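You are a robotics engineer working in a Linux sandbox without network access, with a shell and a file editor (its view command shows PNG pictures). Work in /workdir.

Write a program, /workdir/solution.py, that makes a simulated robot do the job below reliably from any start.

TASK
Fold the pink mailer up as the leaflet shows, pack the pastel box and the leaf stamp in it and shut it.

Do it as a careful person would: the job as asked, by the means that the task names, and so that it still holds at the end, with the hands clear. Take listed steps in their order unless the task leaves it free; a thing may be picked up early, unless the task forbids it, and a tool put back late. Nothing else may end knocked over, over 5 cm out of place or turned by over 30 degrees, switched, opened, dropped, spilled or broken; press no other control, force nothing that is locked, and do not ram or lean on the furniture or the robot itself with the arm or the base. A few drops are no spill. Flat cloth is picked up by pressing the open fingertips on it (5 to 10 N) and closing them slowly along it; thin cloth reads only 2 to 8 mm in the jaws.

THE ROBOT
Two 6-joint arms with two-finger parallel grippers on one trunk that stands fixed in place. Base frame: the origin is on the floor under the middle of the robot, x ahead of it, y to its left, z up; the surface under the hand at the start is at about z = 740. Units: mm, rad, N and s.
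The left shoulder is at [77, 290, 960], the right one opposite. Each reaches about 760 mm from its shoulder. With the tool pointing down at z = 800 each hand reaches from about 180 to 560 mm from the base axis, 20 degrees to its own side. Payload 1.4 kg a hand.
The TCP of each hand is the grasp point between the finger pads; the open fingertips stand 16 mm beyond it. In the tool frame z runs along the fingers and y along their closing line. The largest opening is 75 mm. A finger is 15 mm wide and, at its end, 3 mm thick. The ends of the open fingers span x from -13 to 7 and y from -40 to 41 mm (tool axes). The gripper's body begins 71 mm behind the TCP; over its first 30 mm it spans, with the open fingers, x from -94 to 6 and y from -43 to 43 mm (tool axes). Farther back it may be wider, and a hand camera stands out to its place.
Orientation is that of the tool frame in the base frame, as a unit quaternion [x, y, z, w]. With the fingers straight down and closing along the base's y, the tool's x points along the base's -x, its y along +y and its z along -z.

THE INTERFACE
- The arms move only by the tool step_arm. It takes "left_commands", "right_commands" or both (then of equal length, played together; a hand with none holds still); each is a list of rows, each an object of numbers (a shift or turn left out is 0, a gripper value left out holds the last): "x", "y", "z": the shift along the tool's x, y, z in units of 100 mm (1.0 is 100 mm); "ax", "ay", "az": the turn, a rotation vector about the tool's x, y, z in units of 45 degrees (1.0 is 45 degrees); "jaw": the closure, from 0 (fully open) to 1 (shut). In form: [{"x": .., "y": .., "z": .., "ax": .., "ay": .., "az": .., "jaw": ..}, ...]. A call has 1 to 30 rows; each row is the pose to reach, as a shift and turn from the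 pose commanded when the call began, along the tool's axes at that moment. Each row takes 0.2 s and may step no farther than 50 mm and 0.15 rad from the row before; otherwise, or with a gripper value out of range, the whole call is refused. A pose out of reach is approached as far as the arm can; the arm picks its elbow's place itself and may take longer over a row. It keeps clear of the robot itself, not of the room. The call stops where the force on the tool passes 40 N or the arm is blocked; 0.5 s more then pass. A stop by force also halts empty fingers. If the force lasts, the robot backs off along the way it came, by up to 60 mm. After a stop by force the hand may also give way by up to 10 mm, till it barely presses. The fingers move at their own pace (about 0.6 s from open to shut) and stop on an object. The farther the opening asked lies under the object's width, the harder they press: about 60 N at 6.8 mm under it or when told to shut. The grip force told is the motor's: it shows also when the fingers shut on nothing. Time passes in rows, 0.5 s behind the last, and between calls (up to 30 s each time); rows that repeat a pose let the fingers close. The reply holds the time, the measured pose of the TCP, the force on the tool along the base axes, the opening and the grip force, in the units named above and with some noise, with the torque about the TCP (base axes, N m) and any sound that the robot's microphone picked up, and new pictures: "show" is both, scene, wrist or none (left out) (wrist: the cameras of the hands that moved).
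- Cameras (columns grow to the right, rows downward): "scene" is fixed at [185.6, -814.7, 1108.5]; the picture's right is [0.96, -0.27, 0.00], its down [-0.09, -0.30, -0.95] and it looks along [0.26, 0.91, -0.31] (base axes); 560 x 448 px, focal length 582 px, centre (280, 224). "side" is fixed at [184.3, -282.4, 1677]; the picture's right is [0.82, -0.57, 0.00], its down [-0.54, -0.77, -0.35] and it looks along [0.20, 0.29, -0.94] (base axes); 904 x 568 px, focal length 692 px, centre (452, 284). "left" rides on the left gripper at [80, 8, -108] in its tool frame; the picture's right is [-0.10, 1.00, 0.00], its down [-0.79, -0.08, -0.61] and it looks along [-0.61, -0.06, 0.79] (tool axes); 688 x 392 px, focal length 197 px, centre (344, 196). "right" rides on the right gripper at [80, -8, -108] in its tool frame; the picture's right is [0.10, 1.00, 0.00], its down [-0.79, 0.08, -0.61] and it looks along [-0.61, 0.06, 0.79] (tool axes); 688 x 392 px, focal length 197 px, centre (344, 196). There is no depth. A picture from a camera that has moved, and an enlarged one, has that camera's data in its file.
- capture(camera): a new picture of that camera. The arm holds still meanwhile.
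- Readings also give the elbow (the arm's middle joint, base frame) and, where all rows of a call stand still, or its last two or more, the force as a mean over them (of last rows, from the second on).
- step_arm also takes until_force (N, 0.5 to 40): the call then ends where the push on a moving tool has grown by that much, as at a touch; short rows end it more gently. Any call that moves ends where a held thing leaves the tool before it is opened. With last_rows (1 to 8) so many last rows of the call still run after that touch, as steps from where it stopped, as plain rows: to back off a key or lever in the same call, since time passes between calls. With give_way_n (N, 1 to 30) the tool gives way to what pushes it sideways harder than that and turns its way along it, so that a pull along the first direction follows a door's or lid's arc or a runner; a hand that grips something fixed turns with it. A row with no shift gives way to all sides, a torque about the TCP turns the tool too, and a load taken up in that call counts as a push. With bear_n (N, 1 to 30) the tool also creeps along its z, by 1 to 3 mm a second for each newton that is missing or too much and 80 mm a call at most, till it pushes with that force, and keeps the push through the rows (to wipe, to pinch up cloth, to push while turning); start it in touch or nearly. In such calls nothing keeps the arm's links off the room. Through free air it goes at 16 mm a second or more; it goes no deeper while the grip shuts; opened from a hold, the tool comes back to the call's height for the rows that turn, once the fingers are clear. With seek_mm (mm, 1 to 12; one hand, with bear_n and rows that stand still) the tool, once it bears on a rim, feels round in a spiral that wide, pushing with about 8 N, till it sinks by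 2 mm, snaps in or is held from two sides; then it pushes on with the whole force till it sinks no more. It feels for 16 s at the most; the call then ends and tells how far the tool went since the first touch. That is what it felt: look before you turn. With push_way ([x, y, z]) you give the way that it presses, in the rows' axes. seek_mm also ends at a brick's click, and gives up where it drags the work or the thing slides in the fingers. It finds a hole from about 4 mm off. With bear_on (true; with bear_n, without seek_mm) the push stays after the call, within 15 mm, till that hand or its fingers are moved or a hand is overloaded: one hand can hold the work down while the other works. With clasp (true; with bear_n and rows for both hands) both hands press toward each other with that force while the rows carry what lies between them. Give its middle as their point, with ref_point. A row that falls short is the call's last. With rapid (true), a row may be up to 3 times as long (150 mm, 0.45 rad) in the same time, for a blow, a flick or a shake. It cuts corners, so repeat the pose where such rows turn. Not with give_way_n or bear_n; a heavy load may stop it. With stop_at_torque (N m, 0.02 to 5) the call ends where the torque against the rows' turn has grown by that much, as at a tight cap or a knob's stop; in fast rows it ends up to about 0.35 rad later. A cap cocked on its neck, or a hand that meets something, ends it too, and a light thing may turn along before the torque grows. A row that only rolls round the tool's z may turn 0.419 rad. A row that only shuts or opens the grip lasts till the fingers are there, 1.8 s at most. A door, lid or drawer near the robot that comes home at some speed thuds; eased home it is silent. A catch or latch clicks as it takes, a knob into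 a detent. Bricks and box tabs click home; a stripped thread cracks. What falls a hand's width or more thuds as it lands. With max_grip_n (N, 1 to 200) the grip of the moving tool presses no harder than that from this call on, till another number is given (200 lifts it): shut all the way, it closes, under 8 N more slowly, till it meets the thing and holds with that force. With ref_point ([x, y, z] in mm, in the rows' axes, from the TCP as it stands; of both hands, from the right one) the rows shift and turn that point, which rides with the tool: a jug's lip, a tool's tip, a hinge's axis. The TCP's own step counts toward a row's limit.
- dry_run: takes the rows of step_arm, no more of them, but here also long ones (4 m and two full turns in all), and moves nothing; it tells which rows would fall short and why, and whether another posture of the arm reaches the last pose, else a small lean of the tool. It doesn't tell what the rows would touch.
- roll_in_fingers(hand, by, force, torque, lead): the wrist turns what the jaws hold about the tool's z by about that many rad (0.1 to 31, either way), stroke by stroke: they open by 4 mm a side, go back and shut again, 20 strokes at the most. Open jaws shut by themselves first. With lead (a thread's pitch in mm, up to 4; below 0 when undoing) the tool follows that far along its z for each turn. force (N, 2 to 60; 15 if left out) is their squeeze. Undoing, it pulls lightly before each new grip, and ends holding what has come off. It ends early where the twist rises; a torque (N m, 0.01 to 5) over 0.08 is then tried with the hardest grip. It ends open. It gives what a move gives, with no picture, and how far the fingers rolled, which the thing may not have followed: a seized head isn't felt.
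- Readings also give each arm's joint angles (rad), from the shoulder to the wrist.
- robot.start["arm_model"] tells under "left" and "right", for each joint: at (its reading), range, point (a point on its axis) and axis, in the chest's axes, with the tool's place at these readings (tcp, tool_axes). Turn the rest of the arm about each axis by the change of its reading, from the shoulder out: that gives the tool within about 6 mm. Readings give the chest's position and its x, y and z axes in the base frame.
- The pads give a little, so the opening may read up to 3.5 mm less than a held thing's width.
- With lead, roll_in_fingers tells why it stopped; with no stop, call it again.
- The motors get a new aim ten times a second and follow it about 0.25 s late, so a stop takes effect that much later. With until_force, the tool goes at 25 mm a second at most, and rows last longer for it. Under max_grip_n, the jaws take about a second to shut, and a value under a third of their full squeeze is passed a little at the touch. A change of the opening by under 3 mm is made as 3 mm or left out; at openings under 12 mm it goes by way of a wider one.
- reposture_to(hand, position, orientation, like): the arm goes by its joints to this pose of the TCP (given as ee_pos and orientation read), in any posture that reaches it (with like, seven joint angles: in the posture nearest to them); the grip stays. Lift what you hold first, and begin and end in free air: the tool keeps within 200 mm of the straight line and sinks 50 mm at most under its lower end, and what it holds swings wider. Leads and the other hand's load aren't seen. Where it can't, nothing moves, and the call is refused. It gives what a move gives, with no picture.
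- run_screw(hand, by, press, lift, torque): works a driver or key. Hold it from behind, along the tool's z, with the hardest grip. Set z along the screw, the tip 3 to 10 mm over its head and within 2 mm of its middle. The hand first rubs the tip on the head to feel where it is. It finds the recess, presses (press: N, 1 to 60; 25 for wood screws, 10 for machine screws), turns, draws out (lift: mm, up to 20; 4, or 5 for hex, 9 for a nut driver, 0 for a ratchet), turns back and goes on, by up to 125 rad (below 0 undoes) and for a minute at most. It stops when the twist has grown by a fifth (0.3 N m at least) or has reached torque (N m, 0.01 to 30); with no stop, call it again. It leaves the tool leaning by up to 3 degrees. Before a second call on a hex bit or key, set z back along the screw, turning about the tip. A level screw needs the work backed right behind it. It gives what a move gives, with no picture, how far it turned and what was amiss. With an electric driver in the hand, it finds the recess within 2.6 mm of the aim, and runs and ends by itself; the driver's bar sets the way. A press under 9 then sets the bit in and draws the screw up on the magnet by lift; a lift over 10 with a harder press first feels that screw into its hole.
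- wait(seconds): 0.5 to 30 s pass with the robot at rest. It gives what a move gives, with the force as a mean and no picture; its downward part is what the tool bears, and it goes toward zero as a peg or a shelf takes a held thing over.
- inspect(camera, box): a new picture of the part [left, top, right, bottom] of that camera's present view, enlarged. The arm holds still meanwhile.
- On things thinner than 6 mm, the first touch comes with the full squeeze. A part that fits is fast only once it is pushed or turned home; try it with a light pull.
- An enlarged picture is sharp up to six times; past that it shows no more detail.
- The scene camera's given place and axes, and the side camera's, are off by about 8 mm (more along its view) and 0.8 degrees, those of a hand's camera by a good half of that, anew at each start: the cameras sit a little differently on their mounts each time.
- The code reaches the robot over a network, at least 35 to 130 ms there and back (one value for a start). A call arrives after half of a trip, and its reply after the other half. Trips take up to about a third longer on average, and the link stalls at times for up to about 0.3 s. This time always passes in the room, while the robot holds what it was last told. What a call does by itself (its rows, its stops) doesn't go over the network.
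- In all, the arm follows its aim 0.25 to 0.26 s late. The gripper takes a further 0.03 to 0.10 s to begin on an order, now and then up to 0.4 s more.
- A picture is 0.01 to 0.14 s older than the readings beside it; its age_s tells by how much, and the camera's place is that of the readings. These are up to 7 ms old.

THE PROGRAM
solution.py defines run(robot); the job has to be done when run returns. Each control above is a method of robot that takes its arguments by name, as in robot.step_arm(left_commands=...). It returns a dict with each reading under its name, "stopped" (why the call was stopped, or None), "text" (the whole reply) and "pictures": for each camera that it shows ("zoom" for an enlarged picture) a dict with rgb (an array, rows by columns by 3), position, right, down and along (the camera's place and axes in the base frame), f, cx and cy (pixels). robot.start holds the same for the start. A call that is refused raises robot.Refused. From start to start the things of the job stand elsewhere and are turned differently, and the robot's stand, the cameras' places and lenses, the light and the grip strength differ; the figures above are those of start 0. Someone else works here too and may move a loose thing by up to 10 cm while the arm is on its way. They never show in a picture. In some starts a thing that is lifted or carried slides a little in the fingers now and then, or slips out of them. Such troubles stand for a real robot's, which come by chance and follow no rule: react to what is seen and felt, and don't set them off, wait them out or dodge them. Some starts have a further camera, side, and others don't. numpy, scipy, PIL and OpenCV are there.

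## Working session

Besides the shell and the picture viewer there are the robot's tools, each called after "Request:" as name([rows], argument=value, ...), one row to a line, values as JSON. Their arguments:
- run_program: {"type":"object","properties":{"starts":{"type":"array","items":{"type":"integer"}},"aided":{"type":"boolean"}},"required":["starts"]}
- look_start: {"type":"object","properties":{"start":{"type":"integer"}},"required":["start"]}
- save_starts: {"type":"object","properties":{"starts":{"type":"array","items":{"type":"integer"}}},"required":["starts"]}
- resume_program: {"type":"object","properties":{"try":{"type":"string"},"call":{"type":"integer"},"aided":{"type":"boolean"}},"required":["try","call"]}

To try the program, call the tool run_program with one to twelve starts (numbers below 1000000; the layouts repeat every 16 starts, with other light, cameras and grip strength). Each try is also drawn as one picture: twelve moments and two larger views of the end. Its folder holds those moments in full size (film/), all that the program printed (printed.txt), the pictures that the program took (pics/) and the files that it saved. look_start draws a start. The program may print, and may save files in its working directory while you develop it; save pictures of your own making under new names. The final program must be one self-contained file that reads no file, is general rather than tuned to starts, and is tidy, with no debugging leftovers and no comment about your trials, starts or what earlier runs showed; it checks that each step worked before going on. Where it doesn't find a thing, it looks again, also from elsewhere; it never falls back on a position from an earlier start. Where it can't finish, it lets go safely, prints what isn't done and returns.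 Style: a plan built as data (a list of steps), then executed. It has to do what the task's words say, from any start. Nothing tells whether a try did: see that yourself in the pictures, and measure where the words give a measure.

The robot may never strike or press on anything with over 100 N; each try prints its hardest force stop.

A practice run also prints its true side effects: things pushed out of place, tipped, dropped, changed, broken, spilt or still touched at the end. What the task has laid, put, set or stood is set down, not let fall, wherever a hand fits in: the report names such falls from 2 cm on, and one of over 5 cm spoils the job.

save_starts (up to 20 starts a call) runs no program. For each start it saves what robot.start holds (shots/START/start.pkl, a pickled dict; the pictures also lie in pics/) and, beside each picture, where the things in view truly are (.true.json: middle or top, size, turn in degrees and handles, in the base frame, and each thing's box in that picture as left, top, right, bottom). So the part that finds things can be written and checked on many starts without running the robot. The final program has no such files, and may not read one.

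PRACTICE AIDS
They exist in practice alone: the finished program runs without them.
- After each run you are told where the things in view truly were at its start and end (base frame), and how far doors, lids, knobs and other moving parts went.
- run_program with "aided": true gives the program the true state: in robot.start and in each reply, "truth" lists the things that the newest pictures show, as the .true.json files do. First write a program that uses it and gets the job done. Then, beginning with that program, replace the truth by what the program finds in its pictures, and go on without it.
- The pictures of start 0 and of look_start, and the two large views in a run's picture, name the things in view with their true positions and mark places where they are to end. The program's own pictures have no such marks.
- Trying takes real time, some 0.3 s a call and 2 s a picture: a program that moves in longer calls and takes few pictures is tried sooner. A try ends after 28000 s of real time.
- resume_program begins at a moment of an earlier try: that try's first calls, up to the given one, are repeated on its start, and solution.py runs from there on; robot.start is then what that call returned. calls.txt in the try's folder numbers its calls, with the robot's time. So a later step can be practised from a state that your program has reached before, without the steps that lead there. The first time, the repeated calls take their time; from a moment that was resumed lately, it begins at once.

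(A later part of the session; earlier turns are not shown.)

Request:
run_program(starts=[232,245,250,251,252,253,254,255,256,257,258,259], aided=true)

```text
start 232: the program ran to its end; ended at 1314 s after 538 calls; force stops 0; side effects: none; picture: runs/097_start232/film.png
truly, at the start (base frame, mm): pink mailer middle [404.0, -44.0, 741.0], turned -95.0 degrees; pastel box middle [470.0, 231.0, 749.0], turned 173.0 degrees; pink mailer inside top [408.0, -45.0, 743.0], turned -95.0 degrees; leaf stamp middle [451.0, -342.0, 749.0], turned 173.0 degrees; pink mailer right outer wall middle [395.0, -163.0, 741.0], turned to -0.0 degrees (shut 90.0, open 0.0); pink mailer right wall top middle [392.0, -197.0, 741.0], turned to -0.0 degrees (shut 90.0, open 0.0); pink mailer right front ear middle [315.0, -145.0, 741.0], turned to -0.0 degrees (shut 90.0, open 0.0); pink mailer right inner wall middle [389.0, -229.0, 741.0], turned to -0.0 degrees (shut 90.0, open 0.0); pink mailer right back ear middle [476.0, -158.0, 741.0], turned to 0.0 degrees (shut 90.0, open 0.0); pink mailer front wall middle [323.0, -38.0, 741.0], turned to 0.0 degrees (shut 90.0, open 0.0); pink mailer left front ear middle [333.0, 69.0, 741.0], turned to -0.0 degrees (shut 90.0, open 0.0); pink mailer back wall middle [486.0, -51.0, 741.0], turned to -0.0 degrees (shut 90.0, open 0.0); pink mailer right lid wing middle [558.0, -157.0, 741.0], turned to 0.0 degrees (shut 90.0, open 0.0); pink mailer left outer wall middle [414.0, 74.0, 741.0], turned to -0.0 degrees (shut 90.0, open 0.0); pink mailer left wall top middle [417.0, 108.0, 741.0], turned to -0.0 degrees (shut 90.0, open 0.0); pink mailer left inner wall middle [419.0, 141.0, 741.0], turned to -0.0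 degrees (shut 90.0, open 0.0)
truly, at the end (base frame, mm): pink mailer middle [355.0, 1.0, 741.0], turned -90.0 degrees; pastel box middle [353.0, 10.0, 752.0], turned 90.0 degrees; pink mailer inside top [359.0, 1.0, 743.0], turned -90.0 degrees; leaf stamp middle [353.0, -11.0, 770.0], turned -91.0 degrees; pink mailer right wall top middle [354.0, -84.0, 802.0], turned to 93.6 degrees (shut 90.0, open 0.0); pink mailer left wall top middle [356.0, 86.0, 802.0], turned to 93.9 degrees (shut 90.0, open 0.0); pink mailer right outer wall middle [354.0, -88.0, 772.0], turned to 89.6 degrees (shut 90.0, open 0.0); pink mailer left outer wall middle [356.0, 89.0, 772.0], turned to 89.6 degrees (shut 90.0, open 0.0); pink mailer right front ear middle [325.0, -84.0, 771.0], turned to 89.4 degrees (shut 90.0, open 0.0); pink mailer right inner wall middle [355.0, -81.0, 772.0], turned to 85.7 degrees (shut 90.0, open 0.0); pink mailer right lid wing middle [356.0, -75.0, 778.0], turned to 93.4 degrees (shut 90.0, open 0.0); pink mailer left inner wall middle [356.0, 82.0, 772.0], turned to 85.4 degrees (shut 90.0, open 0.0); pink mailer left lid wing middle [357.0, 77.0, 778.0], turned to 92.8 degrees (shut 90.0, open 0.0); pink mailer left back ear middle [384.0, 86.0, 770.0], turned to 89.5 degrees (shut 90.0, open 0.0); pink mailer lid middle [355.0, 1.0, 800.0], turned to 91.3 degrees (shut 90.0, open 0.0); pink mailer tuck flap middle [306.0, 1.0, 771.0], turned to 88.3 degrees (shut 90.0, open 0.0)
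truly, parts that move: pink mailer right outer wall turns from 90 (shut) to 0 (open) degrees: -0 at the start, -0.2 to 90.4 on the way, 89.6 at the end; pink mailer right wall top turns from 90 (shut) to 0 (open) degrees: -0 at the start, -0 to 99.4 on the way, 93.6 at the end; pink mailer right front ear turns from 90 (shut) to 0 (open) degrees: -0 at the start, -27.9 to 156.5 on the way, 89.4 at the end; pink mailer right inner wall turns from 90 (shut) to 0 (open) degrees: -0 at the start, -0.1 to 110.4 on the way, 85.7 at the end; pink mailer right back ear turns from 90 (shut) to 0 (open) degrees: 0 at the start, -27.8 to 156.1 on the way, 89.4 at the end; pink mailer front wall turns from 90 (shut) to 0 (open) degrees: 0 at the start, 0 to 148.6 on the way, 89.2 at the end; pink mailer left front ear turns from 90 (shut) to 0 (open) degrees: -0 at the start, -27.9 to 158.6 on the way, 89.4 at the end; pink mailer back wall turns from 90 (shut) to 0 (open) degrees: -0 at the start, -0.2 to 148.4 on the way, 91.2 at the end

start 245: the program ran to its end; ended at 1257 s after 500 calls; force stops 0; side effects: none; picture: runs/097_start245/film.png
truly, at the start (base frame, mm): pink mailer middle [475.0, 0.0, 741.0], turned -54.0 degrees; pastel box middle [535.0, 397.0, 749.0], turned -69.0 degrees; pink mailer inside top [478.0, 2.0, 743.0], turned -54.0 degrees; leaf stamp middle [515.0, -195.0, 749.0], turned -39.0 degrees; pink mailer left inner wall middle [365.0, 150.0, 741.0], turned to -0.0 degrees (shut 90.0, open 0.0); pink mailer left wall top middle [384.0, 123.0, 741.0], turned to -0.0 degrees (shut 90.0, open 0.0); pink mailer left outer wall middle [404.0, 96.0, 741.0], turned to -0.0 degrees (shut 90.0, open 0.0); pink mailer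 left front ear middle [346.0, 39.0, 741.0], turned to -0.0 degrees (shut 90.0, open 0.0); pink mailer left back ear middle [476.0, 134.0, 741.0], turned to 0.0 degrees (shut 90.0, open 0.0); pink mailer front wall middle [409.0, -49.0, 741.0], turned to 0.0 degrees (shut 90.0, open 0.0); pink mailer left lid wing middle [547.0, 176.0, 741.0], turned to 0.0 degrees (shut 90.0, open 0.0); pink mailer back wall middle [541.0, 49.0, 741.0], turned to -0.0 degrees (shut 90.0, open 0.0); yellow t-shirt middle [572.0, -473.0, 762.0], its own corners (two of the hem, then the upper outer ends) [[521.0, -480.0, 745.0], [540.0, -471.0, 742.0], [610.0, -530.0, 741.0], [488.0, -395.0, 741.0]], the middle of its top edge [620.0, -429.0, 742.0], 22% lying open; pink mailer lid middle [606.0, 96.0, 741.0], turned to -0.0 degrees (shut 90.0, open 0.0); pink mailer right front ear middle [473.0, -134.0, 741.0], turned to -0.0 degrees (shut 90.0, open 0.0); pink mailer right outer wall middle [545.0, -96.0, 741.0], turned to -0.0 degrees (shut 90.0, open 0.0)
truly, at the end (base frame, mm): pink mailer middle [409.0, -5.0, 741.0], turned -91.0 degrees; pastel box middle [409.0, 0.0, 752.0], turned -91.0 degrees; pink mailer inside top [413.0, -5.0, 743.0], turned -91.0 degrees; leaf stamp middle [406.0, -15.0, 770.0], turned 89.0 degrees; pink mailer right wall top middle [408.0, -90.0, 802.0], turned to 93.4 degrees (shut 90.0, open 0.0); pink mailer left wall top middle [410.0, 80.0, 802.0], turned to 94.2 degrees (shut 90.0, open 0.0); pink mailer right outer wall middle [408.0, -93.0, 772.0], turned to 89.6 degrees (shut 90.0, open 0.0); pink mailer right front ear middle [378.0, -90.0, 771.0], turned to 89.4 degrees (shut 90.0, open 0.0); pink mailer left outer wall middle [410.0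, 84.0, 772.0], turned to 89.6 degrees (shut 90.0, open 0.0); pink mailer left front ear middle [380.0, 81.0, 771.0], turned to 89.4 degrees (shut 90.0, open 0.0); pink mailer right inner wall middle [408.0, -86.0, 772.0], turned to 85.9 degrees (shut 90.0, open 0.0); pink mailer right lid wing middle [409.0, -80.0, 778.0], turned to 93.8 degrees (shut 90.0, open 0.0); pink mailer left inner wall middle [410.0, 77.0, 772.0], turned to 85.1 degrees (shut 90.0, open 0.0); pink mailer left lid wing middle [411.0, 70.0, 778.0], turned to 95.9 degrees (shut 90.0, open 0.0); pink mailer right back ear middle [436.0, -90.0, 770.0], turned to 89.5 degrees (shut 90.0, open 0.0); pink mailer left back ear middle [438.0, 80.0, 770.0], turned to 89.5 degrees (shut 90.0, open 0.0)
truly, parts that move: pink mailer left inner wall turns from 90 (shut) to 0 (open) degrees: -0 at the start, -0 to 109.6 on the way, 85.1 at the end; pink mailer left wall top turns from 90 (shut) to 0 (open) degrees: -0 at the start, -0 to 97.2 on the way, 94.2 at the end; pink mailer left outer wall turns from 90 (shut) to 0 (open) degrees: -0 at the start, -0.2 to 90.4 on the way, 89.6 at the end; pink mailer left front ear turns from 90 (shut) to 0 (open) degrees: -0 at the start, -31.6 to 158 on the way, 89.4 at the end; pink mailer left back ear turns from 90 (shut) to 0 (open) degrees: 0 at the start, -25.5 to 157.2 on the way, 89.5 at the end; pink mailer front wall turns from 90 (shut) to 0 (open) degrees: 0 at the start, 0 to 149.6 on the way, 89.2 at the end; pink mailer left lid wing turns from 90 (shut) to 0 (open) degrees: 0 at the start, 0 to 172 on the way, 95.9 at the end; pink mailer back wall turns from 90 (shut) to 0 (open) degrees: -0 at the start, -0.2 to 147.2 on the way, 91.2 at the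 end

start 250: the program ran to its end; ended at 1321 s after 531 calls; force stops 0; side effects: none; picture: runs/097_start250/film.png
truly, at the start (base frame, mm): pink mailer middle [381.0, -99.0, 741.0], turned -71.0 degrees; pastel box middle [464.0, 224.0, 749.0], turned 102.0 degrees; pink mailer inside top [385.0, -97.0, 743.0], turned -71.0 degrees; leaf stamp middle [415.0, -385.0, 749.0], turned 61.0 degrees; pink mailer left inner wall middle [321.0, 77.0, 741.0], turned to -0.0 degrees (shut 90.0, open 0.0); pink mailer left wall top middle [331.0, 46.0, 741.0], turned to -0.0 degrees (shut 90.0, open 0.0); pink mailer left outer wall middle [342.0, 14.0, 741.0], turned to -0.0 degrees (shut 90.0, open 0.0); pink mailer right front ear middle [339.0, -227.0, 741.0], turned to -0.0 degrees (shut 90.0, open 0.0); pink mailer left back ear middle [422.0, 29.0, 741.0], turned to 0.0 degrees (shut 90.0, open 0.0); pink mailer left front ear middle [270.0, -23.0, 741.0], turned to -0.0 degrees (shut 90.0, open 0.0); pink mailer right outer wall middle [419.0, -211.0, 741.0], turned to -0.0 degrees (shut 90.0, open 0.0); pink mailer front wall middle [304.0, -125.0, 741.0], turned to 0.0 degrees (shut 90.0, open 0.0); pink mailer right wall top middle [430.0, -243.0, 741.0], turned to -0.0 degrees (shut 90.0, open 0.0); pink mailer right inner wall middle [441.0, -275.0, 741.0], turned to -0.0 degrees (shut 90.0, open 0.0); pink mailer left lid wing middle [502.0, 48.0, 741.0], turned to 0.0 degrees (shut 90.0, open 0.0); pink mailer back wall middle [459.0, -72.0, 741.0], turned to -0.0 degrees (shut 90.0, open 0.0)
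truly, at the end (base frame, mm): pink mailer middle [360.0, 0.0, 741.0], turned -89.0 degrees; pastel box middle [357.0, 6.0, 752.0], turned 90.0 degrees; pink mailer inside top [364.0, 0.0, 743.0], turned -89.0 degrees; leaf stamp middle [358.0, -15.0, 770.0], turned 91.0 degrees; pink mailer right wall top middle [361.0, -85.0, 802.0], turned to 93.5 degrees (shut 90.0, open 0.0); pink mailer left wall top middle [359.0, 85.0, 802.0], turned to 92.5 degrees (shut 90.0, open 0.0); pink mailer right outer wall middle [361.0, -88.0, 772.0], turned to 89.6 degrees (shut 90.0, open 0.0); pink mailer left outer wall middle [359.0, 89.0, 772.0], turned to 89.6 degrees (shut 90.0, open 0.0); pink mailer right front ear middle [332.0, -85.0, 771.0], turned to 89.4 degrees (shut 90.0, open 0.0); pink mailer left front ear middle [330.0, 85.0, 771.0], turned to 89.4 degrees (shut 90.0, open 0.0); pink mailer right inner wall middle [361.0, -81.0, 772.0], turned to 85.8 degrees (shut 90.0, open 0.0); pink mailer left inner wall middle [359.0, 82.0, 773.0], turned to 86.8 degrees (shut 90.0, open 0.0); pink mailer left lid wing middle [360.0, 76.0, 778.0], turned to 92.9 degrees (shut 90.0, open 0.0); pink mailer right lid wing middle [362.0, -75.0, 778.0], turned to 95.7 degrees (shut 90.0, open 0.0); pink mailer left back ear middle [387.0, 86.0, 770.0], turned to 89.5 degrees (shut 90.0, open 0.0); pink mailer right back ear middle [390.0, -85.0, 770.0], turned to 89.5 degrees (shut 90.0, open 0.0)
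truly, parts that move: pink mailer left inner wall turns from 90 (shut) to 0 (open) degrees: -0 at the start, -0.1 to 110.6 on the way, 86.8 at the end; pink mailer left wall top turns from 90 (shut) to 0 (open) degrees: -0 at the start, -0 to 99.3 on the way, 92.5 at the end; pink mailer left outer wall turns from 90 (shut) to 0 (open) degrees: -0 at the start, -0.2 to 90.4 on the way, 89.6 at the end; pink mailer right front ear turns from 90 (shut) to 0 (open) degrees: -0 at the start, -28.6 to 156.9 on the way, 89.4 at the end; pink mailer left back ear turns from 90 (shut) to 0 (open) degrees: 0 at the start, -29.8 to 154 on the way, 89.5 at the end; pink mailer left front ear turns from 90 (shut) to 0 (open) degrees: -0 at the start, -28.6 to 158.3 on the way, 89.4 at the end; pink mailer right outer wall turns from 90 (shut) to 0 (open) degrees: -0 at the start, -0.2 to 90.4 on the way, 89.6 at the end; pink mailer front wall turns from 90 (shut) to 0 (open) degrees: 0 at the start, 0 to 148.8 on the way, 89.2 at the end

start 251: the program ran to its end; ended at 1321 s after 524 calls; force stops 0; side effects: none; picture: runs/097_start251/film.png
truly, at the start (base frame, mm): pink mailer middle [477.0, -16.0, 741.0], turned -58.0 degrees; pastel box middle [500.0, 221.0, 749.0], turned 154.0 degrees; pink mailer inside top [480.0, -14.0, 743.0], turned -58.0 degrees; leaf stamp middle [511.0, -395.0, 749.0], turned -20.0 degrees; pink mailer front wall middle [407.0, -60.0, 741.0], turned to 0.0 degrees (shut 90.0, open 0.0); pink mailer right front ear middle [465.0, -150.0, 741.0], turned to -0.0 degrees (shut 90.0, open 0.0); pink mailer left front ear middle [351.0, 32.0, 741.0], turned to -0.0 degrees (shut 90.0, open 0.0); pink mailer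 right outer wall middle [540.0, -117.0, 741.0], turned to -0.0 degrees (shut 90.0, open 0.0); pink mailer left outer wall middle [413.0, 85.0, 741.0], turned to -0.0 degrees (shut 90.0, open 0.0); pink mailer right wall top middle [558.0, -146.0, 741.0], turned to -0.0 degrees (shut 90.0, open 0.0); pink mailer left wall top middle [395.0, 113.0, 741.0], turned to -0.0 degrees (shut 90.0, open 0.0); pink mailer right inner wall middle [575.0, -174.0, 741.0], turned to -0.0 degrees (shut 90.0, open 0.0); pink mailer left inner wall middle [378.0, 141.0, 741.0], turned to -0.0 degrees (shut 90.0, open 0.0); pink mailer back wall middle [546.0, 27.0, 741.0], turned to -0.0 degrees (shut 90.0, open 0.0); pink mailer right back ear middle [602.0, -65.0, 741.0], turned to 0.0 degrees (shut 90.0, open 0.0); pink mailer left back ear middle [488.0, 118.0, 741.0], turned to 0.0 degrees (shut 90.0, open 0.0)
truly, at the end (base frame, mm): pink mailer middle [363.0, 7.0, 741.0], turned -87.0 degrees; pastel box middle [360.0, 16.0, 752.0], turned 94.0 degrees; pink mailer inside top [367.0, 7.0, 743.0], turned -87.0 degrees; leaf stamp middle [359.0, -6.0, 770.0], turned 93.0 degrees; pink mailer left wall top middle [358.0, 92.0, 802.0], turned to 94.2 degrees (shut 90.0, open 0.0); pink mailer right wall top middle [368.0, -79.0, 802.0], turned to 92.9 degrees (shut 90.0, open 0.0); pink mailer left outer wall middle [358.0, 95.0, 772.0], turned to 89.6 degrees (shut 90.0, open 0.0); pink mailer left front ear middle [329.0, 90.0, 771.0], turned to 89.4 degrees (shut 90.0, open 0.0); pink mailer right outer wall middle [368.0, -82.0, 772.0], turned to 89.6 degrees (shut 90.0, open 0.0); pink mailer left inner wall middle [358.0, 88.0, 772.0], turned to 85.1 degrees (shut 90.0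, open 0.0); pink mailer left lid wing middle [360.0, 82.0, 778.0], turned to 93.2 degrees (shut 90.0, open 0.0); pink mailer right inner wall middle [368.0, -75.0, 773.0], turned to 86.5 degrees (shut 90.0, open 0.0); pink mailer right lid wing middle [369.0, -69.0, 778.0], turned to 93.7 degrees (shut 90.0, open 0.0); pink mailer left back ear middle [386.0, 93.0, 770.0], turned to 89.5 degrees (shut 90.0, open 0.0); pink mailer right back ear middle [396.0, -77.0, 770.0], turned to 89.5 degrees (shut 90.0, open 0.0); pink mailer lid middle [363.0, 7.0, 800.0], turned to 91.3 degrees (shut 90.0, open 0.0)
truly, parts that move: pink mailer front wall turns from 90 (shut) to 0 (open) degrees: 0 at the start, 0 to 148.1 on the way, 89.2 at the end; pink mailer right front ear turns from 90 (shut) to 0 (open) degrees: -0 at the start, -27.5 to 156.6 on the way, 89.4 at the end; pink mailer left front ear turns from 90 (shut) to 0 (open) degrees: -0 at the start, -27.5 to 158.2 on the way, 89.4 at the end; pink mailer right outer wall turns from 90 (shut) to 0 (open) degrees: -0 at the start, -0.2 to 90.4 on the way, 89.6 at the end; pink mailer left outer wall turns from 90 (shut) to 0 (open) degrees: -0 at the start, -0.2 to 90.4 on the way, 89.6 at the end; pink mailer right wall top turns from 90 (shut) to 0 (open) degrees: -0 at the start, -0 to 99.3 on the way, 92.9 at the end; pink mailer left wall top turns from 90 (shut) to 0 (open) degrees: -0 at the start, -0 to 99.1 on the way, 94.2 at the end; pink mailer right inner wall turns from 90 (shut) to 0 (open) degrees: -0 at the start, -0.1 to 110.3 on the way, 86.5 at the end

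start 252: the program ran to its end; ended at 1320 s after 515 calls; force stops 0; side effects: none; picture: runs/097_start252/film.png
truly, at the start (base frame, mm): pink mailer middle [442.0, 13.0, 741.0], turned -60.0 degrees; pastel box middle [514.0, 311.0, 749.0], turned -84.0 degrees; pink mailer inside top [445.0, 15.0, 743.0], turned -60.0 degrees; leaf stamp middle [540.0, -353.0, 749.0], turned 123.0 degrees; pink mailer left wall top middle [365.0, 145.0, 741.0], turned to -0.0 degrees (shut 90.0, open 0.0); pink mailer left front ear middle [318.0, 65.0, 741.0], turned to -0.0 degrees (shut 90.0, open 0.0); pink mailer left inner wall middle [348.0, 173.0, 741.0], turned to -0.0 degrees (shut 90.0, open 0.0); pink mailer left outer wall middle [382.0, 116.0, 741.0], turned to -0.0 degrees (shut 90.0, open 0.0); pink mailer left back ear middle [457.0, 146.0, 741.0], turned to 0.0 degrees (shut 90.0, open 0.0); pink mailer front wall middle [371.0, -28.0, 741.0], turned to 0.0 degrees (shut 90.0, open 0.0); pink mailer back wall middle [513.0, 54.0, 741.0], turned to -0.0 degrees (shut 90.0, open 0.0); pink mailer left lid wing middle [532.0, 181.0, 741.0], turned to 0.0 degrees (shut 90.0, open 0.0); yellow t-shirt middle [522.0, -573.0, 762.0], its own corners (two of the hem, then the upper outer ends) [[471.0, -580.0, 745.0], [490.0, -571.0, 742.0], [560.0, -630.0, 741.0], [438.0, -495.0, 741.0]], the middle of its top edge [570.0, -529.0, 742.0], 22% lying open; pink mailer right front ear middle [426.0, -121.0, 741.0], turned to -0.0 degrees (shut 90.0, open 0.0); pink mailer lid middle [582.0, 95.0, 741.0], turned to -0.0 degrees (shut 90.0, open 0.0); pink mailer right outer wall middle [502.0, -90.0, 741.0], turned to -0.0 degrees (shut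 90.0, open 0.0)
truly, at the end (base frame, mm): pink mailer middle [355.0, -1.0, 741.0], turned -90.0 degrees; pastel box middle [354.0, 8.0, 752.0], turned -90.0 degrees; pink mailer inside top [359.0, -1.0, 743.0], turned -90.0 degrees; leaf stamp middle [350.0, -9.0, 770.0], turned -90.0 degrees; pink mailer right wall top middle [354.0, -86.0, 802.0], turned to 93.9 degrees (shut 90.0, open 0.0); pink mailer left wall top middle [355.0, 85.0, 802.0], turned to 93.4 degrees (shut 90.0, open 0.0); pink mailer right outer wall middle [354.0, -89.0, 772.0], turned to 89.6 degrees (shut 90.0, open 0.0); pink mailer left outer wall middle [355.0, 88.0, 772.0], turned to 89.6 degrees (shut 90.0, open 0.0); pink mailer right front ear middle [325.0, -85.0, 771.0], turned to 89.4 degrees (shut 90.0, open 0.0); pink mailer left front ear middle [326.0, 85.0, 771.0], turned to 89.4 degrees (shut 90.0, open 0.0); pink mailer right inner wall middle [354.0, -82.0, 772.0], turned to 85.5 degrees (shut 90.0, open 0.0); pink mailer right lid wing middle [356.0, -76.0, 778.0], turned to 94.5 degrees (shut 90.0, open 0.0); pink mailer left inner wall middle [355.0, 81.0, 772.0], turned to 85.9 degrees (shut 90.0, open 0.0); pink mailer left lid wing middle [357.0, 74.0, 778.0], turned to 95.7 degrees (shut 90.0, open 0.0); pink mailer right back ear middle [383.0, -86.0, 770.0], turned to 89.5 degrees (shut 90.0, open 0.0); pink mailer left back ear middle [384.0, 84.0, 770.0], turned to 89.5 degrees (shut 90.0, open 0.0)
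truly, parts that move: pink mailer left wall top turns from 90 (shut) to 0 (open) degrees: -0 at the start, -0 to 99.2 on the way, 93.4 at the end; pink mailer left front ear turns from 90 (shut) to 0 (open) degrees: -0 at the start, -29 to 156 on the way, 89.4 at the end; pink mailer left inner wall turns from 90 (shut) to 0 (open) degrees: -0 at the start, -0.1 to 110 on the way, 85.9 at the end; pink mailer left outer wall turns from 90 (shut) to 0 (open) degrees: -0 at the start, -0.2 to 90.4 on the way, 89.6 at the end; pink mailer left back ear turns from 90 (shut) to 0 (open) degrees: 0 at the start, -28.3 to 153.5 on the way, 89.5 at the end; pink mailer front wall turns from 90 (shut) to 0 (open) degrees: 0 at the start, 0 to 148.9 on the way, 89.3 at the end; pink mailer back wall turns from 90 (shut) to 0 (open) degrees: -0 at the start, -0.1 to 148.5 on the way, 91.1 at the end; pink mailer left lid wing turns from 90 (shut) to 0 (open) degrees: 0 at the start, 0 to 171.8 on the way, 95.7 at the end

start 253: the program ran to its end; ended at 1291 s after 514 calls; force stops 1, the hardest at 40 N; side effects: none; picture: runs/097_start253/film.png
truly, at the start (base frame, mm): pink mailer middle [480.0, 21.0, 741.0], turned -127.0 degrees; pastel box middle [537.0, 380.0, 749.0], turned -165.0 degrees; pink mailer inside top [483.0, 18.0, 743.0], turned -127.0 degrees; leaf stamp middle [479.0, -209.0, 749.0], turned -104.0 degrees; pink mailer front wall middle [415.0, 70.0, 741.0], turned to 0.0 degrees (shut 90.0, open 0.0); pink mailer left front ear middle [481.0, 155.0, 741.0], turned to -0.0 degrees (shut 90.0, open 0.0); pink mailer right front ear middle [351.0, -16.0, 741.0], turned to -0.0 degrees (shut 90.0, open 0.0); pink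 mailer left outer wall middle [552.0, 115.0, 741.0], turned to -0.0 degrees (shut 90.0, open 0.0); pink mailer left wall top middle [573.0, 142.0, 741.0], turned to -0.0 degrees (shut 90.0, open 0.0); yellow t-shirt middle [522.0, -473.0, 762.0], its own corners (two of the hem, then the upper outer ends) [[471.0, -480.0, 745.0], [490.0, -471.0, 742.0], [560.0, -530.0, 741.0], [438.0, -395.0, 741.0]], the middle of its top edge [570.0, -429.0, 742.0], 22% lying open; pink mailer left inner wall middle [593.0, 168.0, 741.0], turned to -0.0 degrees (shut 90.0, open 0.0); pink mailer right outer wall middle [408.0, -74.0, 741.0], turned to -0.0 degrees (shut 90.0, open 0.0); pink mailer right wall top middle [387.0, -101.0, 741.0], turned to -0.0 degrees (shut 90.0, open 0.0); pink mailer back wall middle [545.0, -29.0, 741.0], turned to -0.0 degrees (shut 90.0, open 0.0); pink mailer left back ear middle [609.0, 57.0, 741.0], turned to 0.0 degrees (shut 90.0, open 0.0); pink mailer right inner wall middle [367.0, -127.0, 741.0], turned to -0.0 degrees (shut 90.0, open 0.0)
truly, at the end (base frame, mm): pink mailer middle [364.0, 0.0, 741.0], turned -90.0 degrees; pastel box middle [363.0, 5.0, 752.0], turned 90.0 degrees; pink mailer inside top [368.0, 0.0, 743.0], turned -90.0 degrees; leaf stamp middle [361.0, -11.0, 770.0], turned -91.0 degrees; pink mailer right wall top middle [364.0, -86.0, 802.0], turned to 93.5 degrees (shut 90.0, open 0.0); pink mailer left wall top middle [364.0, 85.0, 802.0], turned to 94.0 degrees (shut 90.0, open 0.0); pink mailer right outer wall middle [364.0, -89.0, 772.0], turned to 89.6 degrees (shut 90.0, open 0.0); pink mailer left outer wall middle [364.0, 88.0, 772.0], turned to 89.6 degrees (shut 90.0, open 0.0); pink mailer right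 front ear middle [335.0, -86.0, 771.0], turned to 89.4 degrees (shut 90.0, open 0.0); pink mailer left front ear middle [335.0, 85.0, 771.0], turned to 89.4 degrees (shut 90.0, open 0.0); pink mailer right inner wall middle [364.0, -82.0, 772.0], turned to 85.8 degrees (shut 90.0, open 0.0); pink mailer left inner wall middle [364.0, 81.0, 772.0], turned to 85.3 degrees (shut 90.0, open 0.0); pink mailer left lid wing middle [365.0, 75.0, 778.0], turned to 94.7 degrees (shut 90.0, open 0.0); pink mailer right lid wing middle [366.0, -75.0, 778.0], turned to 95.8 degrees (shut 90.0, open 0.0); pink mailer right back ear middle [393.0, -85.0, 770.0], turned to 89.5 degrees (shut 90.0, open 0.0); pink mailer left back ear middle [392.0, 85.0, 770.0], turned to 89.5 degrees (shut 90.0, open 0.0)
truly, parts that move: pink mailer front wall turns from 90 (shut) to 0 (open) degrees: 0 at the start, 0 to 148.9 on the way, 89.2 at the end; pink mailer left front ear turns from 90 (shut) to 0 (open) degrees: -0 at the start, -28.9 to 158.8 on the way, 89.4 at the end; pink mailer right front ear turns from 90 (shut) to 0 (open) degrees: -0 at the start, -28.9 to 156.3 on the way, 89.4 at the end; pink mailer left outer wall turns from 90 (shut) to 0 (open) degrees: -0 at the start, -0.2 to 90.4 on the way, 89.6 at the end; pink mailer left wall top turns from 90 (shut) to 0 (open) degrees: -0 at the start, -0 to 98.1 on the way, 94 at the end; pink mailer left inner wall turns from 90 (shut) to 0 (open) degrees: -0 at the start, -0.1 to 107.6 on the way, 85.3 at the end; pink mailer right outer wall turns from 90 (shut) to 0 (open) degrees: -0 at the start, -0.2 to 90.4 on the way, 89.6 at the end; pink mailer right wall top turns from 90 (shut) to 0 (open) degrees: -0 at the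 start, -0 to 99.4 on the way, 93.5 at the end

start 254: the program ran to its end; ended at 2121 s after 794 calls; force stops 0; side effects: none; picture: runs/097_start254/film.png
truly, at the start (base frame, mm): pink mailer middle [316.0, 75.0, 741.0], turned -101.0 degrees; pastel box middle [353.0, 379.0, 749.0], turned 86.0 degrees; pink mailer inside top [320.0, 74.0, 743.0], turned -101.0 degrees; leaf stamp middle [362.0, -282.0, 749.0], turned -84.0 degrees; pink mailer left inner wall middle [353.0, 257.0, 741.0], turned to -0.0 degrees (shut 90.0, open 0.0); pink mailer left wall top middle [346.0, 225.0, 741.0], turned to -0.0 degrees (shut 90.0, open 0.0); pink mailer left outer wall middle [340.0, 192.0, 741.0], turned to -0.0 degrees (shut 90.0, open 0.0); pink mailer left back ear middle [416.0, 164.0, 741.0], turned to 0.0 degrees (shut 90.0, open 0.0); pink mailer left front ear middle [258.0, 196.0, 741.0], turned to -0.0 degrees (shut 90.0, open 0.0); pink mailer right wall top middle [286.0, -75.0, 741.0], turned to -0.0 degrees (shut 90.0, open 0.0); pink mailer right inner wall middle [279.0, -107.0, 741.0], turned to -0.0 degrees (shut 90.0, open 0.0); pink mailer right outer wall middle [293.0, -42.0, 741.0], turned to -0.0 degrees (shut 90.0, open 0.0); pink mailer left lid wing middle [495.0, 140.0, 741.0], turned to 0.0 degrees (shut 90.0, open 0.0); pink mailer right front ear middle [216.0, -14.0, 741.0], turned to -0.0 degrees (shut 90.0, open 0.0); pink mailer right back ear middle [374.0, -46.0, 741.0], turned to 0.0 degrees (shut 90.0, open 0.0); pink mailer back wall middle [397.0, 59.0, 741.0], turned to -0.0 degrees (shut 90.0, open 0.0)
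truly, at the end (base frame, mm): pink mailer middle [365.0, -1.0, 741.0], turned -90.0 degrees; pastel box middle [364.0, 10.0, 752.0], turned 90.0 degrees; leaf stamp middle [363.0, -14.0, 770.0], turned -90.0 degrees; pink mailer left wall top middle [365.0, 84.0, 802.0], turned to 94.2 degrees (shut 90.0, open 0.0); pink mailer right wall top middle [364.0, -86.0, 802.0], turned to 93.3 degrees (shut 90.0, open 0.0); pink mailer left outer wall middle [365.0, 87.0, 772.0], turned to 89.6 degrees (shut 90.0, open 0.0); pink mailer right outer wall middle [364.0, -90.0, 772.0], turned to 89.6 degrees (shut 90.0, open 0.0); pink mailer left front ear middle [336.0, 84.0, 771.0], turned to 89.4 degrees (shut 90.0, open 0.0); pink mailer right front ear middle [335.0, -86.0, 771.0], turned to 89.4 degrees (shut 90.0, open 0.0); pink mailer left inner wall middle [365.0, 80.0, 772.0], turned to 85.1 degrees (shut 90.0, open 0.0); pink mailer right inner wall middle [364.0, -83.0, 772.0], turned to 86.0 degrees (shut 90.0, open 0.0); pink mailer left lid wing middle [366.0, 75.0, 778.0], turned to 93.2 degrees (shut 90.0, open 0.0); pink mailer right lid wing middle [365.0, -77.0, 778.0], turned to 93.5 degrees (shut 90.0, open 0.0); pink mailer left back ear middle [393.0, 84.0, 770.0], turned to 89.5 degrees (shut 90.0, open 0.0); pink mailer lid middle [365.0, -1.0, 800.0], turned to 91.3 degrees (shut 90.0, open 0.0); pink mailer tuck flap middle [316.0, -1.0, 771.0], turned to 88.3 degrees (shut 90.0, open 0.0)
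truly, parts that move: pink mailer left inner wall turns from 90 (shut) to 0 (open) degrees: -0 at the start, -0 to 109 on the way, 85.1 at the end; pink mailer left wall top turns from 90 (shut) to 0 (open) degrees: -0 at the start, -0 to 99.2 on the way, 94.2 at the end; pink mailer left outer wall turns from 90 (shut) to 0 (open) degrees: -0 at the start, -0.2 to 90.4 on the way, 89.6 at the end; pink mailer left back ear turns from 90 (shut) to 0 (open) degrees: 0 at the start, -30.5 to 152.3 on the way, 89.5 at the end; pink mailer left front ear turns from 90 (shut) to 0 (open) degrees: -0 at the start, -28.7 to 158.6 on the way, 89.4 at the end; pink mailer right wall top turns from 90 (shut) to 0 (open) degrees: -0 at the start, -0 to 99.4 on the way, 93.3 at the end; pink mailer right inner wall turns from 90 (shut) to 0 (open) degrees: -0 at the start, -0.1 to 111 on the way, 86 at the end; pink mailer right outer wall turns from 90 (shut) to 0 (open) degrees: -0 at the start, -0.2 to 90.4 on the way, 89.6 at the end
make room: the leaf stamp is not to be made out
make room: the leaf stamp is not to be made out
make room: the leaf stamp is not to be made out
make room: the leaf stamp is not to be made out
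make room: the leaf stamp is not to be made out
make room: the leaf stamp is not to be made out

start 255: the program ran to its end; ended at 1300 s after 534 calls; force stops 0; side effects: none; picture: runs/097_start255/film.png
truly, at the start (base frame, mm): pink mailer middle [387.0, -31.0, 741.0], turned -69.0 degrees; pastel box middle [442.0, 305.0, 749.0], turned -114.0 degrees; pink mailer inside top [391.0, -30.0, 743.0], turned -69.0 degrees; leaf stamp middle [400.0, -322.0, 749.0], turned -44.0 degrees; pink mailer right front ear middle [351.0, -161.0, 741.0], turned to -0.0 degrees (shut 90.0, open 0.0); pink mailer front wall middle [311.0, -61.0, 741.0], turned to 0.0 degrees (shut 90.0, open 0.0); pink mailer right outer wall middle [430.0, -142.0, 741.0], turned to -0.0 degrees (shut 90.0, open 0.0); pink mailer right wall top middle [442.0, -174.0, 741.0], turned to -0.0 degrees (shut 90.0, open 0.0); pink mailer right inner wall middle [454.0, -205.0, 741.0], turned to -0.0 degrees (shut 90.0, open 0.0); pink mailer left front ear middle [273.0, 40.0, 741.0], turned to -0.0 degrees (shut 90.0, open 0.0); pink mailer right back ear middle [501.0, -103.0, 741.0], turned to 0.0 degrees (shut 90.0, open 0.0); pink mailer back wall middle [464.0, -2.0, 741.0], turned to -0.0 degrees (shut 90.0, open 0.0); pink mailer left outer wall middle [344.0, 80.0, 741.0], turned to -0.0 degrees (shut 90.0, open 0.0); pink mailer left wall top middle [332.0, 111.0, 741.0], turned to -0.0 degrees (shut 90.0, open 0.0); pink mailer left back ear middle [424.0, 98.0, 741.0], turned to 0.0 degrees (shut 90.0, open 0.0); pink mailer left inner wall middle [320.0, 142.0, 741.0], turned to -0.0 degrees (shut 90.0, open 0.0)
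truly, at the end (base frame, mm): pink mailer middle [356.0, 5.0, 741.0], turned -87.0 degrees; pastel box middle [355.0, 13.0, 752.0], turned -86.0 degrees; pink mailer inside top [360.0, 5.0, 743.0], turned -87.0 degrees; leaf stamp middle [352.0, -4.0, 770.0], turned 93.0 degrees; pink mailer left wall top middle [352.0, 90.0, 802.0], turned to 94.2 degrees (shut 90.0, open 0.0); pink mailer right wall top middle [361.0, -80.0, 802.0], turned to 93.5 degrees (shut 90.0, open 0.0); pink mailer left outer wall middle [351.0, 93.0, 772.0], turned to 89.6 degrees (shut 90.0, open 0.0); pink mailer right front ear middle [332.0, -82.0, 771.0], turned to 89.4 degrees (shut 90.0, open 0.0); pink mailer right outer wall middle [361.0, -84.0, 772.0], turned to 89.6 degrees (shut 90.0, open 0.0); pink mailer left front ear middle [322.0, 88.0, 771.0], turned to 89.4 degrees (shut 90.0, open 0.0); pink mailer left inner wall middle [352.0, 86.0, 772.0], turned to 85.1 degrees (shut 90.0, open 0.0); pink mailer left lid wing middle [353.0, 80.0, 778.0], turned to 93.4 degrees (shut 90.0, open 0.0); pink mailer right inner wall middle [361.0, -76.0, 772.0], turned to 85.8 degrees (shut 90.0, open 0.0); pink mailer right lid wing middle [362.0, -70.0, 778.0], turned to 94.9 degrees (shut 90.0, open 0.0); pink mailer left back ear middle [380.0, 91.0, 770.0], turned to 89.5 degrees (shut 90.0, open 0.0); pink mailer right back ear middle [389.0, -79.0, 770.0], turned to 89.5 degrees (shut 90.0, open 0.0)
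truly, parts that move: pink mailer right front ear turns from 90 (shut) to 0 (open) degrees: -0 at the start, -27.8 to 157.8 on the way, 89.4 at the end; pink mailer front wall turns from 90 (shut) to 0 (open) degrees: 0 at the start, 0 to 148.5 on the way, 89.2 at the end; pink mailer right outer wall turns from 90 (shut) to 0 (open) degrees: -0 at the start, -0.2 to 90.4 on the way, 89.6 at the end; pink mailer right wall top turns from 90 (shut) to 0 (open) degrees: -0 at the start, -0 to 99.3 on the way, 93.5 at the end; pink mailer right inner wall turns from 90 (shut) to 0 (open) degrees: -0 at the start, -0 to 104.7 on the way, 85.8 at the end; pink mailer left front ear turns from 90 (shut) to 0 (open) degrees: -0 at the start, -27.8 to 159.2 on the way, 89.4 at the end; pink mailer right back ear turns from 90 (shut) to 0 (open) degrees: 0 at the start, -29.5 to 155.6 on the way, 89.5 at the end; pink mailer back wall turns from 90 (shut) to 0 (open) degrees: -0 at the start, -0.2 to 148.8 on the way, 91.2 at the end

start 256: the program ran to its end; ended at 1476 s after 610 calls; force stops 0; side effects: none; picture: runs/097_start256/film.png
truly, at the start (base frame, mm): pink mailer middle [389.0, -2.0, 741.0], turned -70.0 degrees; pastel box middle [403.0, 214.0, 749.0], turned 124.0 degrees; pink mailer inside top [392.0, 0.0, 743.0], turned -70.0 degrees; leaf stamp middle [378.0, -318.0, 749.0], turned -18.0 degrees; pink mailer left outer wall middle [348.0, 110.0, 741.0], turned to -0.0 degrees (shut 90.0, open 0.0); pink mailer right front ear middle [350.0, -130.0, 741.0], turned to -0.0 degrees (shut 90.0, open 0.0); pink mailer left front ear middle [276.0, 72.0, 741.0], turned to -0.0 degrees (shut 90.0, open 0.0); pink mailer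 left wall top middle [336.0, 142.0, 741.0], turned to 0.0 degrees (shut 90.0, open 0.0); pink mailer left inner wall middle [325.0, 173.0, 741.0], turned to 0.0 degrees (shut 90.0, open 0.0); pink mailer front wall middle [312.0, -30.0, 741.0], turned to 0.0 degrees (shut 90.0, open 0.0); pink mailer left back ear middle [427.0, 127.0, 741.0], turned to 0.0 degrees (shut 90.0, open 0.0); pink mailer right outer wall middle [430.0, -113.0, 741.0], turned to -0.0 degrees (shut 90.0, open 0.0); pink mailer right wall top middle [441.0, -145.0, 741.0], turned to -0.0 degrees (shut 90.0, open 0.0); pink mailer back wall middle [466.0, 27.0, 741.0], turned to -0.0 degrees (shut 90.0, open 0.0); pink mailer right inner wall middle [453.0, -176.0, 741.0], turned to -0.0 degrees (shut 90.0, open 0.0); pink mailer left lid wing middle [507.0, 147.0, 741.0], turned to 0.0 degrees (shut 90.0, open 0.0)
truly, at the end (base frame, mm): pink mailer middle [360.0, 9.0, 741.0], turned -89.0 degrees; pastel box middle [359.0, 19.0, 752.0], turned 91.0 degrees; pink mailer inside top [364.0, 9.0, 743.0], turned -89.0 degrees; leaf stamp middle [356.0, 3.0, 770.0], turned 93.0 degrees; pink mailer left wall top middle [358.0, 94.0, 802.0], turned to 94.3 degrees (shut 90.0, open 0.0); pink mailer right wall top middle [362.0, -76.0, 802.0], turned to 93.4 degrees (shut 90.0, open 0.0); pink mailer left outer wall middle [358.0, 97.0, 772.0], turned to 89.6 degrees (shut 90.0, open 0.0); pink mailer right outer wall middle [362.0, -80.0, 772.0], turned to 89.6 degrees (shut 90.0, open 0.0); pink mailer right front ear middle [333.0, -77.0, 771.0], turned to 89.4 degrees (shut 90.0, open 0.0); pink mailer left front ear middle [329.0, 93.0, 771.0], turned to 89.4 degrees (shut 90.0, open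 0.0); pink mailer left inner wall middle [358.0, 90.0, 772.0], turned to 85.0 degrees (shut 90.0, open 0.0); pink mailer right inner wall middle [362.0, -72.0, 772.0], turned to 85.9 degrees (shut 90.0, open 0.0); pink mailer left lid wing middle [359.0, 84.0, 778.0], turned to 93.9 degrees (shut 90.0, open 0.0); pink mailer right lid wing middle [363.0, -66.0, 778.0], turned to 94.2 degrees (shut 90.0, open 0.0); pink mailer left back ear middle [386.0, 95.0, 770.0], turned to 89.5 degrees (shut 90.0, open 0.0); pink mailer right back ear middle [390.0, -75.0, 770.0], turned to 89.5 degrees (shut 90.0, open 0.0)
truly, parts that move: pink mailer left outer wall turns from 90 (shut) to 0 (open) degrees: -0 at the start, -0.3 to 90.4 on the way, 89.6 at the end; pink mailer right front ear turns from 90 (shut) to 0 (open) degrees: -0 at the start, -27.7 to 157.5 on the way, 89.4 at the end; pink mailer left front ear turns from 90 (shut) to 0 (open) degrees: -0 at the start, -27.7 to 158.3 on the way, 89.4 at the end; pink mailer left wall top turns from 90 (shut) to 0 (open) degrees: 0 at the start, 0 to 99.3 on the way, 94.3 at the end; pink mailer left inner wall turns from 90 (shut) to 0 (open) degrees: 0 at the start, -0.1 to 102 on the way, 85 at the end; pink mailer front wall turns from 90 (shut) to 0 (open) degrees: 0 at the start, 0 to 148.2 on the way, 89.2 at the end; pink mailer left back ear turns from 90 (shut) to 0 (open) degrees: 0 at the start, -30.2 to 153.7 on the way, 89.5 at the end; pink mailer right outer wall turns from 90 (shut) to 0 (open) degrees: -0 at the start, -0.2 to 90.4 on the way, 89.6 at the end
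make room: stopped in row 1 (right hand): the held thing left the tool; the commanded pose is now the measured one
make room: the leaf stamp is not in the fingers

start 257: the program ran to its end; ended at 1253 s after 506 calls; force stops 0; side effects: none; picture: runs/097_start257/film.png
truly, at the start (base frame, mm): pink mailer middle [324.0, -104.0, 741.0], turned -112.0 degrees; pastel box middle [292.0, 233.0, 749.0], turned -56.0 degrees; pink mailer inside top [327.0, -105.0, 743.0], turned -112.0 degrees; leaf stamp middle [366.0, -348.0, 749.0], turned -19.0 degrees; pink mailer left front ear middle [290.0, 27.0, 741.0], turned to -0.0 degrees (shut 90.0, open 0.0); pink mailer right back ear middle [357.0, -234.0, 741.0], turned to 0.0 degrees (shut 90.0, open 0.0); pink mailer right outer wall middle [278.0, -214.0, 741.0], turned to -0.0 degrees (shut 90.0, open 0.0); pink mailer right wall top middle [265.0, -245.0, 741.0], turned to -0.0 degrees (shut 90.0, open 0.0); pink mailer right lid wing middle [436.0, -257.0, 741.0], turned to 0.0 degrees (shut 90.0, open 0.0); pink mailer left outer wall middle [369.0, 6.0, 741.0], turned to -0.0 degrees (shut 90.0, open 0.0); pink mailer right inner wall middle [253.0, -275.0, 741.0], turned to -0.0 degrees (shut 90.0, open 0.0); pink mailer left wall top middle [382.0, 38.0, 741.0], turned to -0.0 degrees (shut 90.0, open 0.0); pink mailer front wall middle [248.0, -72.0, 741.0], turned to 0.0 degrees (shut 90.0, open 0.0); pink mailer back wall middle [400.0, -135.0, 741.0], turned to -0.0 degrees (shut 90.0, open 0.0); pink mailer left inner wall middle [395.0, 68.0, 741.0], turned to -0.0 degrees (shut 90.0, open 0.0); pink mailer lid middle [474.0, -166.0, 741.0], turned to -0.0 degrees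 (shut 90.0, open 0.0)
truly, at the end (base frame, mm): pink mailer middle [365.0, -1.0, 741.0], turned -91.0 degrees; pastel box middle [363.0, 6.0, 752.0], turned -91.0 degrees; pink mailer inside top [369.0, -1.0, 743.0], turned -91.0 degrees; leaf stamp middle [363.0, -13.0, 770.0], turned 89.0 degrees; pink mailer left wall top middle [366.0, 84.0, 802.0], turned to 94.1 degrees (shut 90.0, open 0.0); pink mailer right wall top middle [364.0, -86.0, 802.0], turned to 93.5 degrees (shut 90.0, open 0.0); pink mailer left outer wall middle [366.0, 88.0, 772.0], turned to 89.6 degrees (shut 90.0, open 0.0); pink mailer left front ear middle [337.0, 85.0, 771.0], turned to 89.4 degrees (shut 90.0, open 0.0); pink mailer right outer wall middle [364.0, -89.0, 772.0], turned to 89.6 degrees (shut 90.0, open 0.0); pink mailer right front ear middle [335.0, -86.0, 771.0], turned to 89.4 degrees (shut 90.0, open 0.0); pink mailer left inner wall middle [366.0, 80.0, 772.0], turned to 85.3 degrees (shut 90.0, open 0.0); pink mailer left lid wing middle [367.0, 74.0, 778.0], turned to 95.5 degrees (shut 90.0, open 0.0); pink mailer right inner wall middle [364.0, -82.0, 772.0], turned to 85.8 degrees (shut 90.0, open 0.0); pink mailer right lid wing middle [366.0, -76.0, 778.0], turned to 95.2 degrees (shut 90.0, open 0.0); pink mailer left back ear middle [395.0, 84.0, 770.0], turned to 89.5 degrees (shut 90.0, open 0.0); pink mailer lid middle [366.0, -1.0, 800.0], turned to 91.3 degrees (shut 90.0, open 0.0)
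truly, parts that move: pink mailer left front ear turns from 90 (shut) to 0 (open) degrees: -0 at the start, -27.3 to 157.9 on the way, 89.4 at the end; pink mailer right back ear turns from 90 (shut) to 0 (open) degrees: 0 at the start, -29.7 to 155.2 on the way, 89.5 at the end; pink mailer right outer wall turns from 90 (shut) to 0 (open) degrees: -0 at the start, -0.2 to 90.4 on the way, 89.6 at the end; pink mailer right wall top turns from 90 (shut) to 0 (open) degrees: -0 at the start, -0 to 99.4 on the way, 93.5 at the end; pink mailer right lid wing turns from 90 (shut) to 0 (open) degrees: 0 at the start, -1 to 168.8 on the way, 95.2 at the end; pink mailer left outer wall turns from 90 (shut) to 0 (open) degrees: -0 at the start, -0.2 to 90.4 on the way, 89.6 at the end; pink mailer right inner wall turns from 90 (shut) to 0 (open) degrees: -0 at the start, -0 to 110.4 on the way, 85.8 at the end; pink mailer left wall top turns from 90 (shut) to 0 (open) degrees: -0 at the start, -0 to 98.9 on the way, 94.1 at the end

start 258: the program ran to its end; ended at 1250 s after 502 calls; force stops 0; side effects: none; picture: runs/097_start258/film.png
truly, at the start (base frame, mm): pink mailer middle [435.0, -46.0, 741.0], turned -65.0 degrees; pastel box middle [500.0, 301.0, 749.0], turned -116.0 degrees; pink mailer inside top [439.0, -45.0, 743.0], turned -65.0 degrees; leaf stamp middle [542.0, -297.0, 749.0], turned -4.0 degrees; pink mailer left front ear middle [317.0, 18.0, 741.0], turned to -0.0 degrees (shut 90.0, open 0.0); pink mailer left inner wall middle [358.0, 123.0, 741.0], turned to -0.0 degrees (shut 90.0, open 0.0); pink mailer left wall top middle [371.0, 93.0, 741.0], turned to -0.0 degrees (shut 90.0, open 0.0); pink mailer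 left outer wall middle [385.0, 62.0, 741.0], turned to -0.0 degrees (shut 90.0, open 0.0); pink mailer front wall middle [361.0, -80.0, 741.0], turned to 0.0 degrees (shut 90.0, open 0.0); pink mailer left back ear middle [463.0, 85.0, 741.0], turned to 0.0 degrees (shut 90.0, open 0.0); yellow t-shirt middle [522.0, -573.0, 762.0], its own corners (two of the hem, then the upper outer ends) [[471.0, -580.0, 745.0], [490.0, -571.0, 742.0], [560.0, -630.0, 741.0], [438.0, -495.0, 741.0]], the middle of its top edge [570.0, -529.0, 742.0], 22% lying open; pink mailer back wall middle [510.0, -12.0, 741.0], turned to -0.0 degrees (shut 90.0, open 0.0); pink mailer left lid wing middle [541.0, 111.0, 741.0], turned to 0.0 degrees (shut 90.0, open 0.0); pink mailer right front ear middle [406.0, -178.0, 741.0], turned to -0.0 degrees (shut 90.0, open 0.0); pink mailer right outer wall middle [485.0, -155.0, 741.0], turned to -0.0 degrees (shut 90.0, open 0.0); pink mailer lid middle [583.0, 21.0, 741.0], turned to -0.0 degrees (shut 90.0, open 0.0)
truly, at the end (base frame, mm): pink mailer middle [363.0, -5.0, 741.0], turned -90.0 degrees; pastel box middle [362.0, 4.0, 752.0], turned -90.0 degrees; pink mailer inside top [367.0, -5.0, 743.0], turned -90.0 degrees; leaf stamp middle [361.0, -16.0, 770.0], turned 90.0 degrees; pink mailer left wall top middle [363.0, 81.0, 802.0], turned to 94.0 degrees (shut 90.0, open 0.0); pink mailer right wall top middle [362.0, -90.0, 802.0], turned to 93.7 degrees (shut 90.0, open 0.0); pink mailer right outer wall middle [362.0, -93.0, 772.0], turned to 89.6 degrees (shut 90.0, open 0.0); pink mailer left outer wall middle [363.0, 84.0, 772.0], turned to 89.6 degrees (shut 90.0, open 0.0); pink mailer right front ear middle [333.0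, -90.0, 771.0], turned to 89.4 degrees (shut 90.0, open 0.0); pink mailer left front ear middle [334.0, 81.0, 771.0], turned to 89.4 degrees (shut 90.0, open 0.0); pink mailer right inner wall middle [362.0, -86.0, 772.0], turned to 85.6 degrees (shut 90.0, open 0.0); pink mailer left inner wall middle [363.0, 77.0, 772.0], turned to 85.3 degrees (shut 90.0, open 0.0); pink mailer left lid wing middle [365.0, 70.0, 778.0], turned to 94.9 degrees (shut 90.0, open 0.0); pink mailer right lid wing middle [364.0, -79.0, 778.0], turned to 95.5 degrees (shut 90.0, open 0.0); pink mailer left back ear middle [392.0, 80.0, 770.0], turned to 89.5 degrees (shut 90.0, open 0.0); pink mailer right back ear middle [391.0, -90.0, 770.0], turned to 89.5 degrees (shut 90.0, open 0.0)
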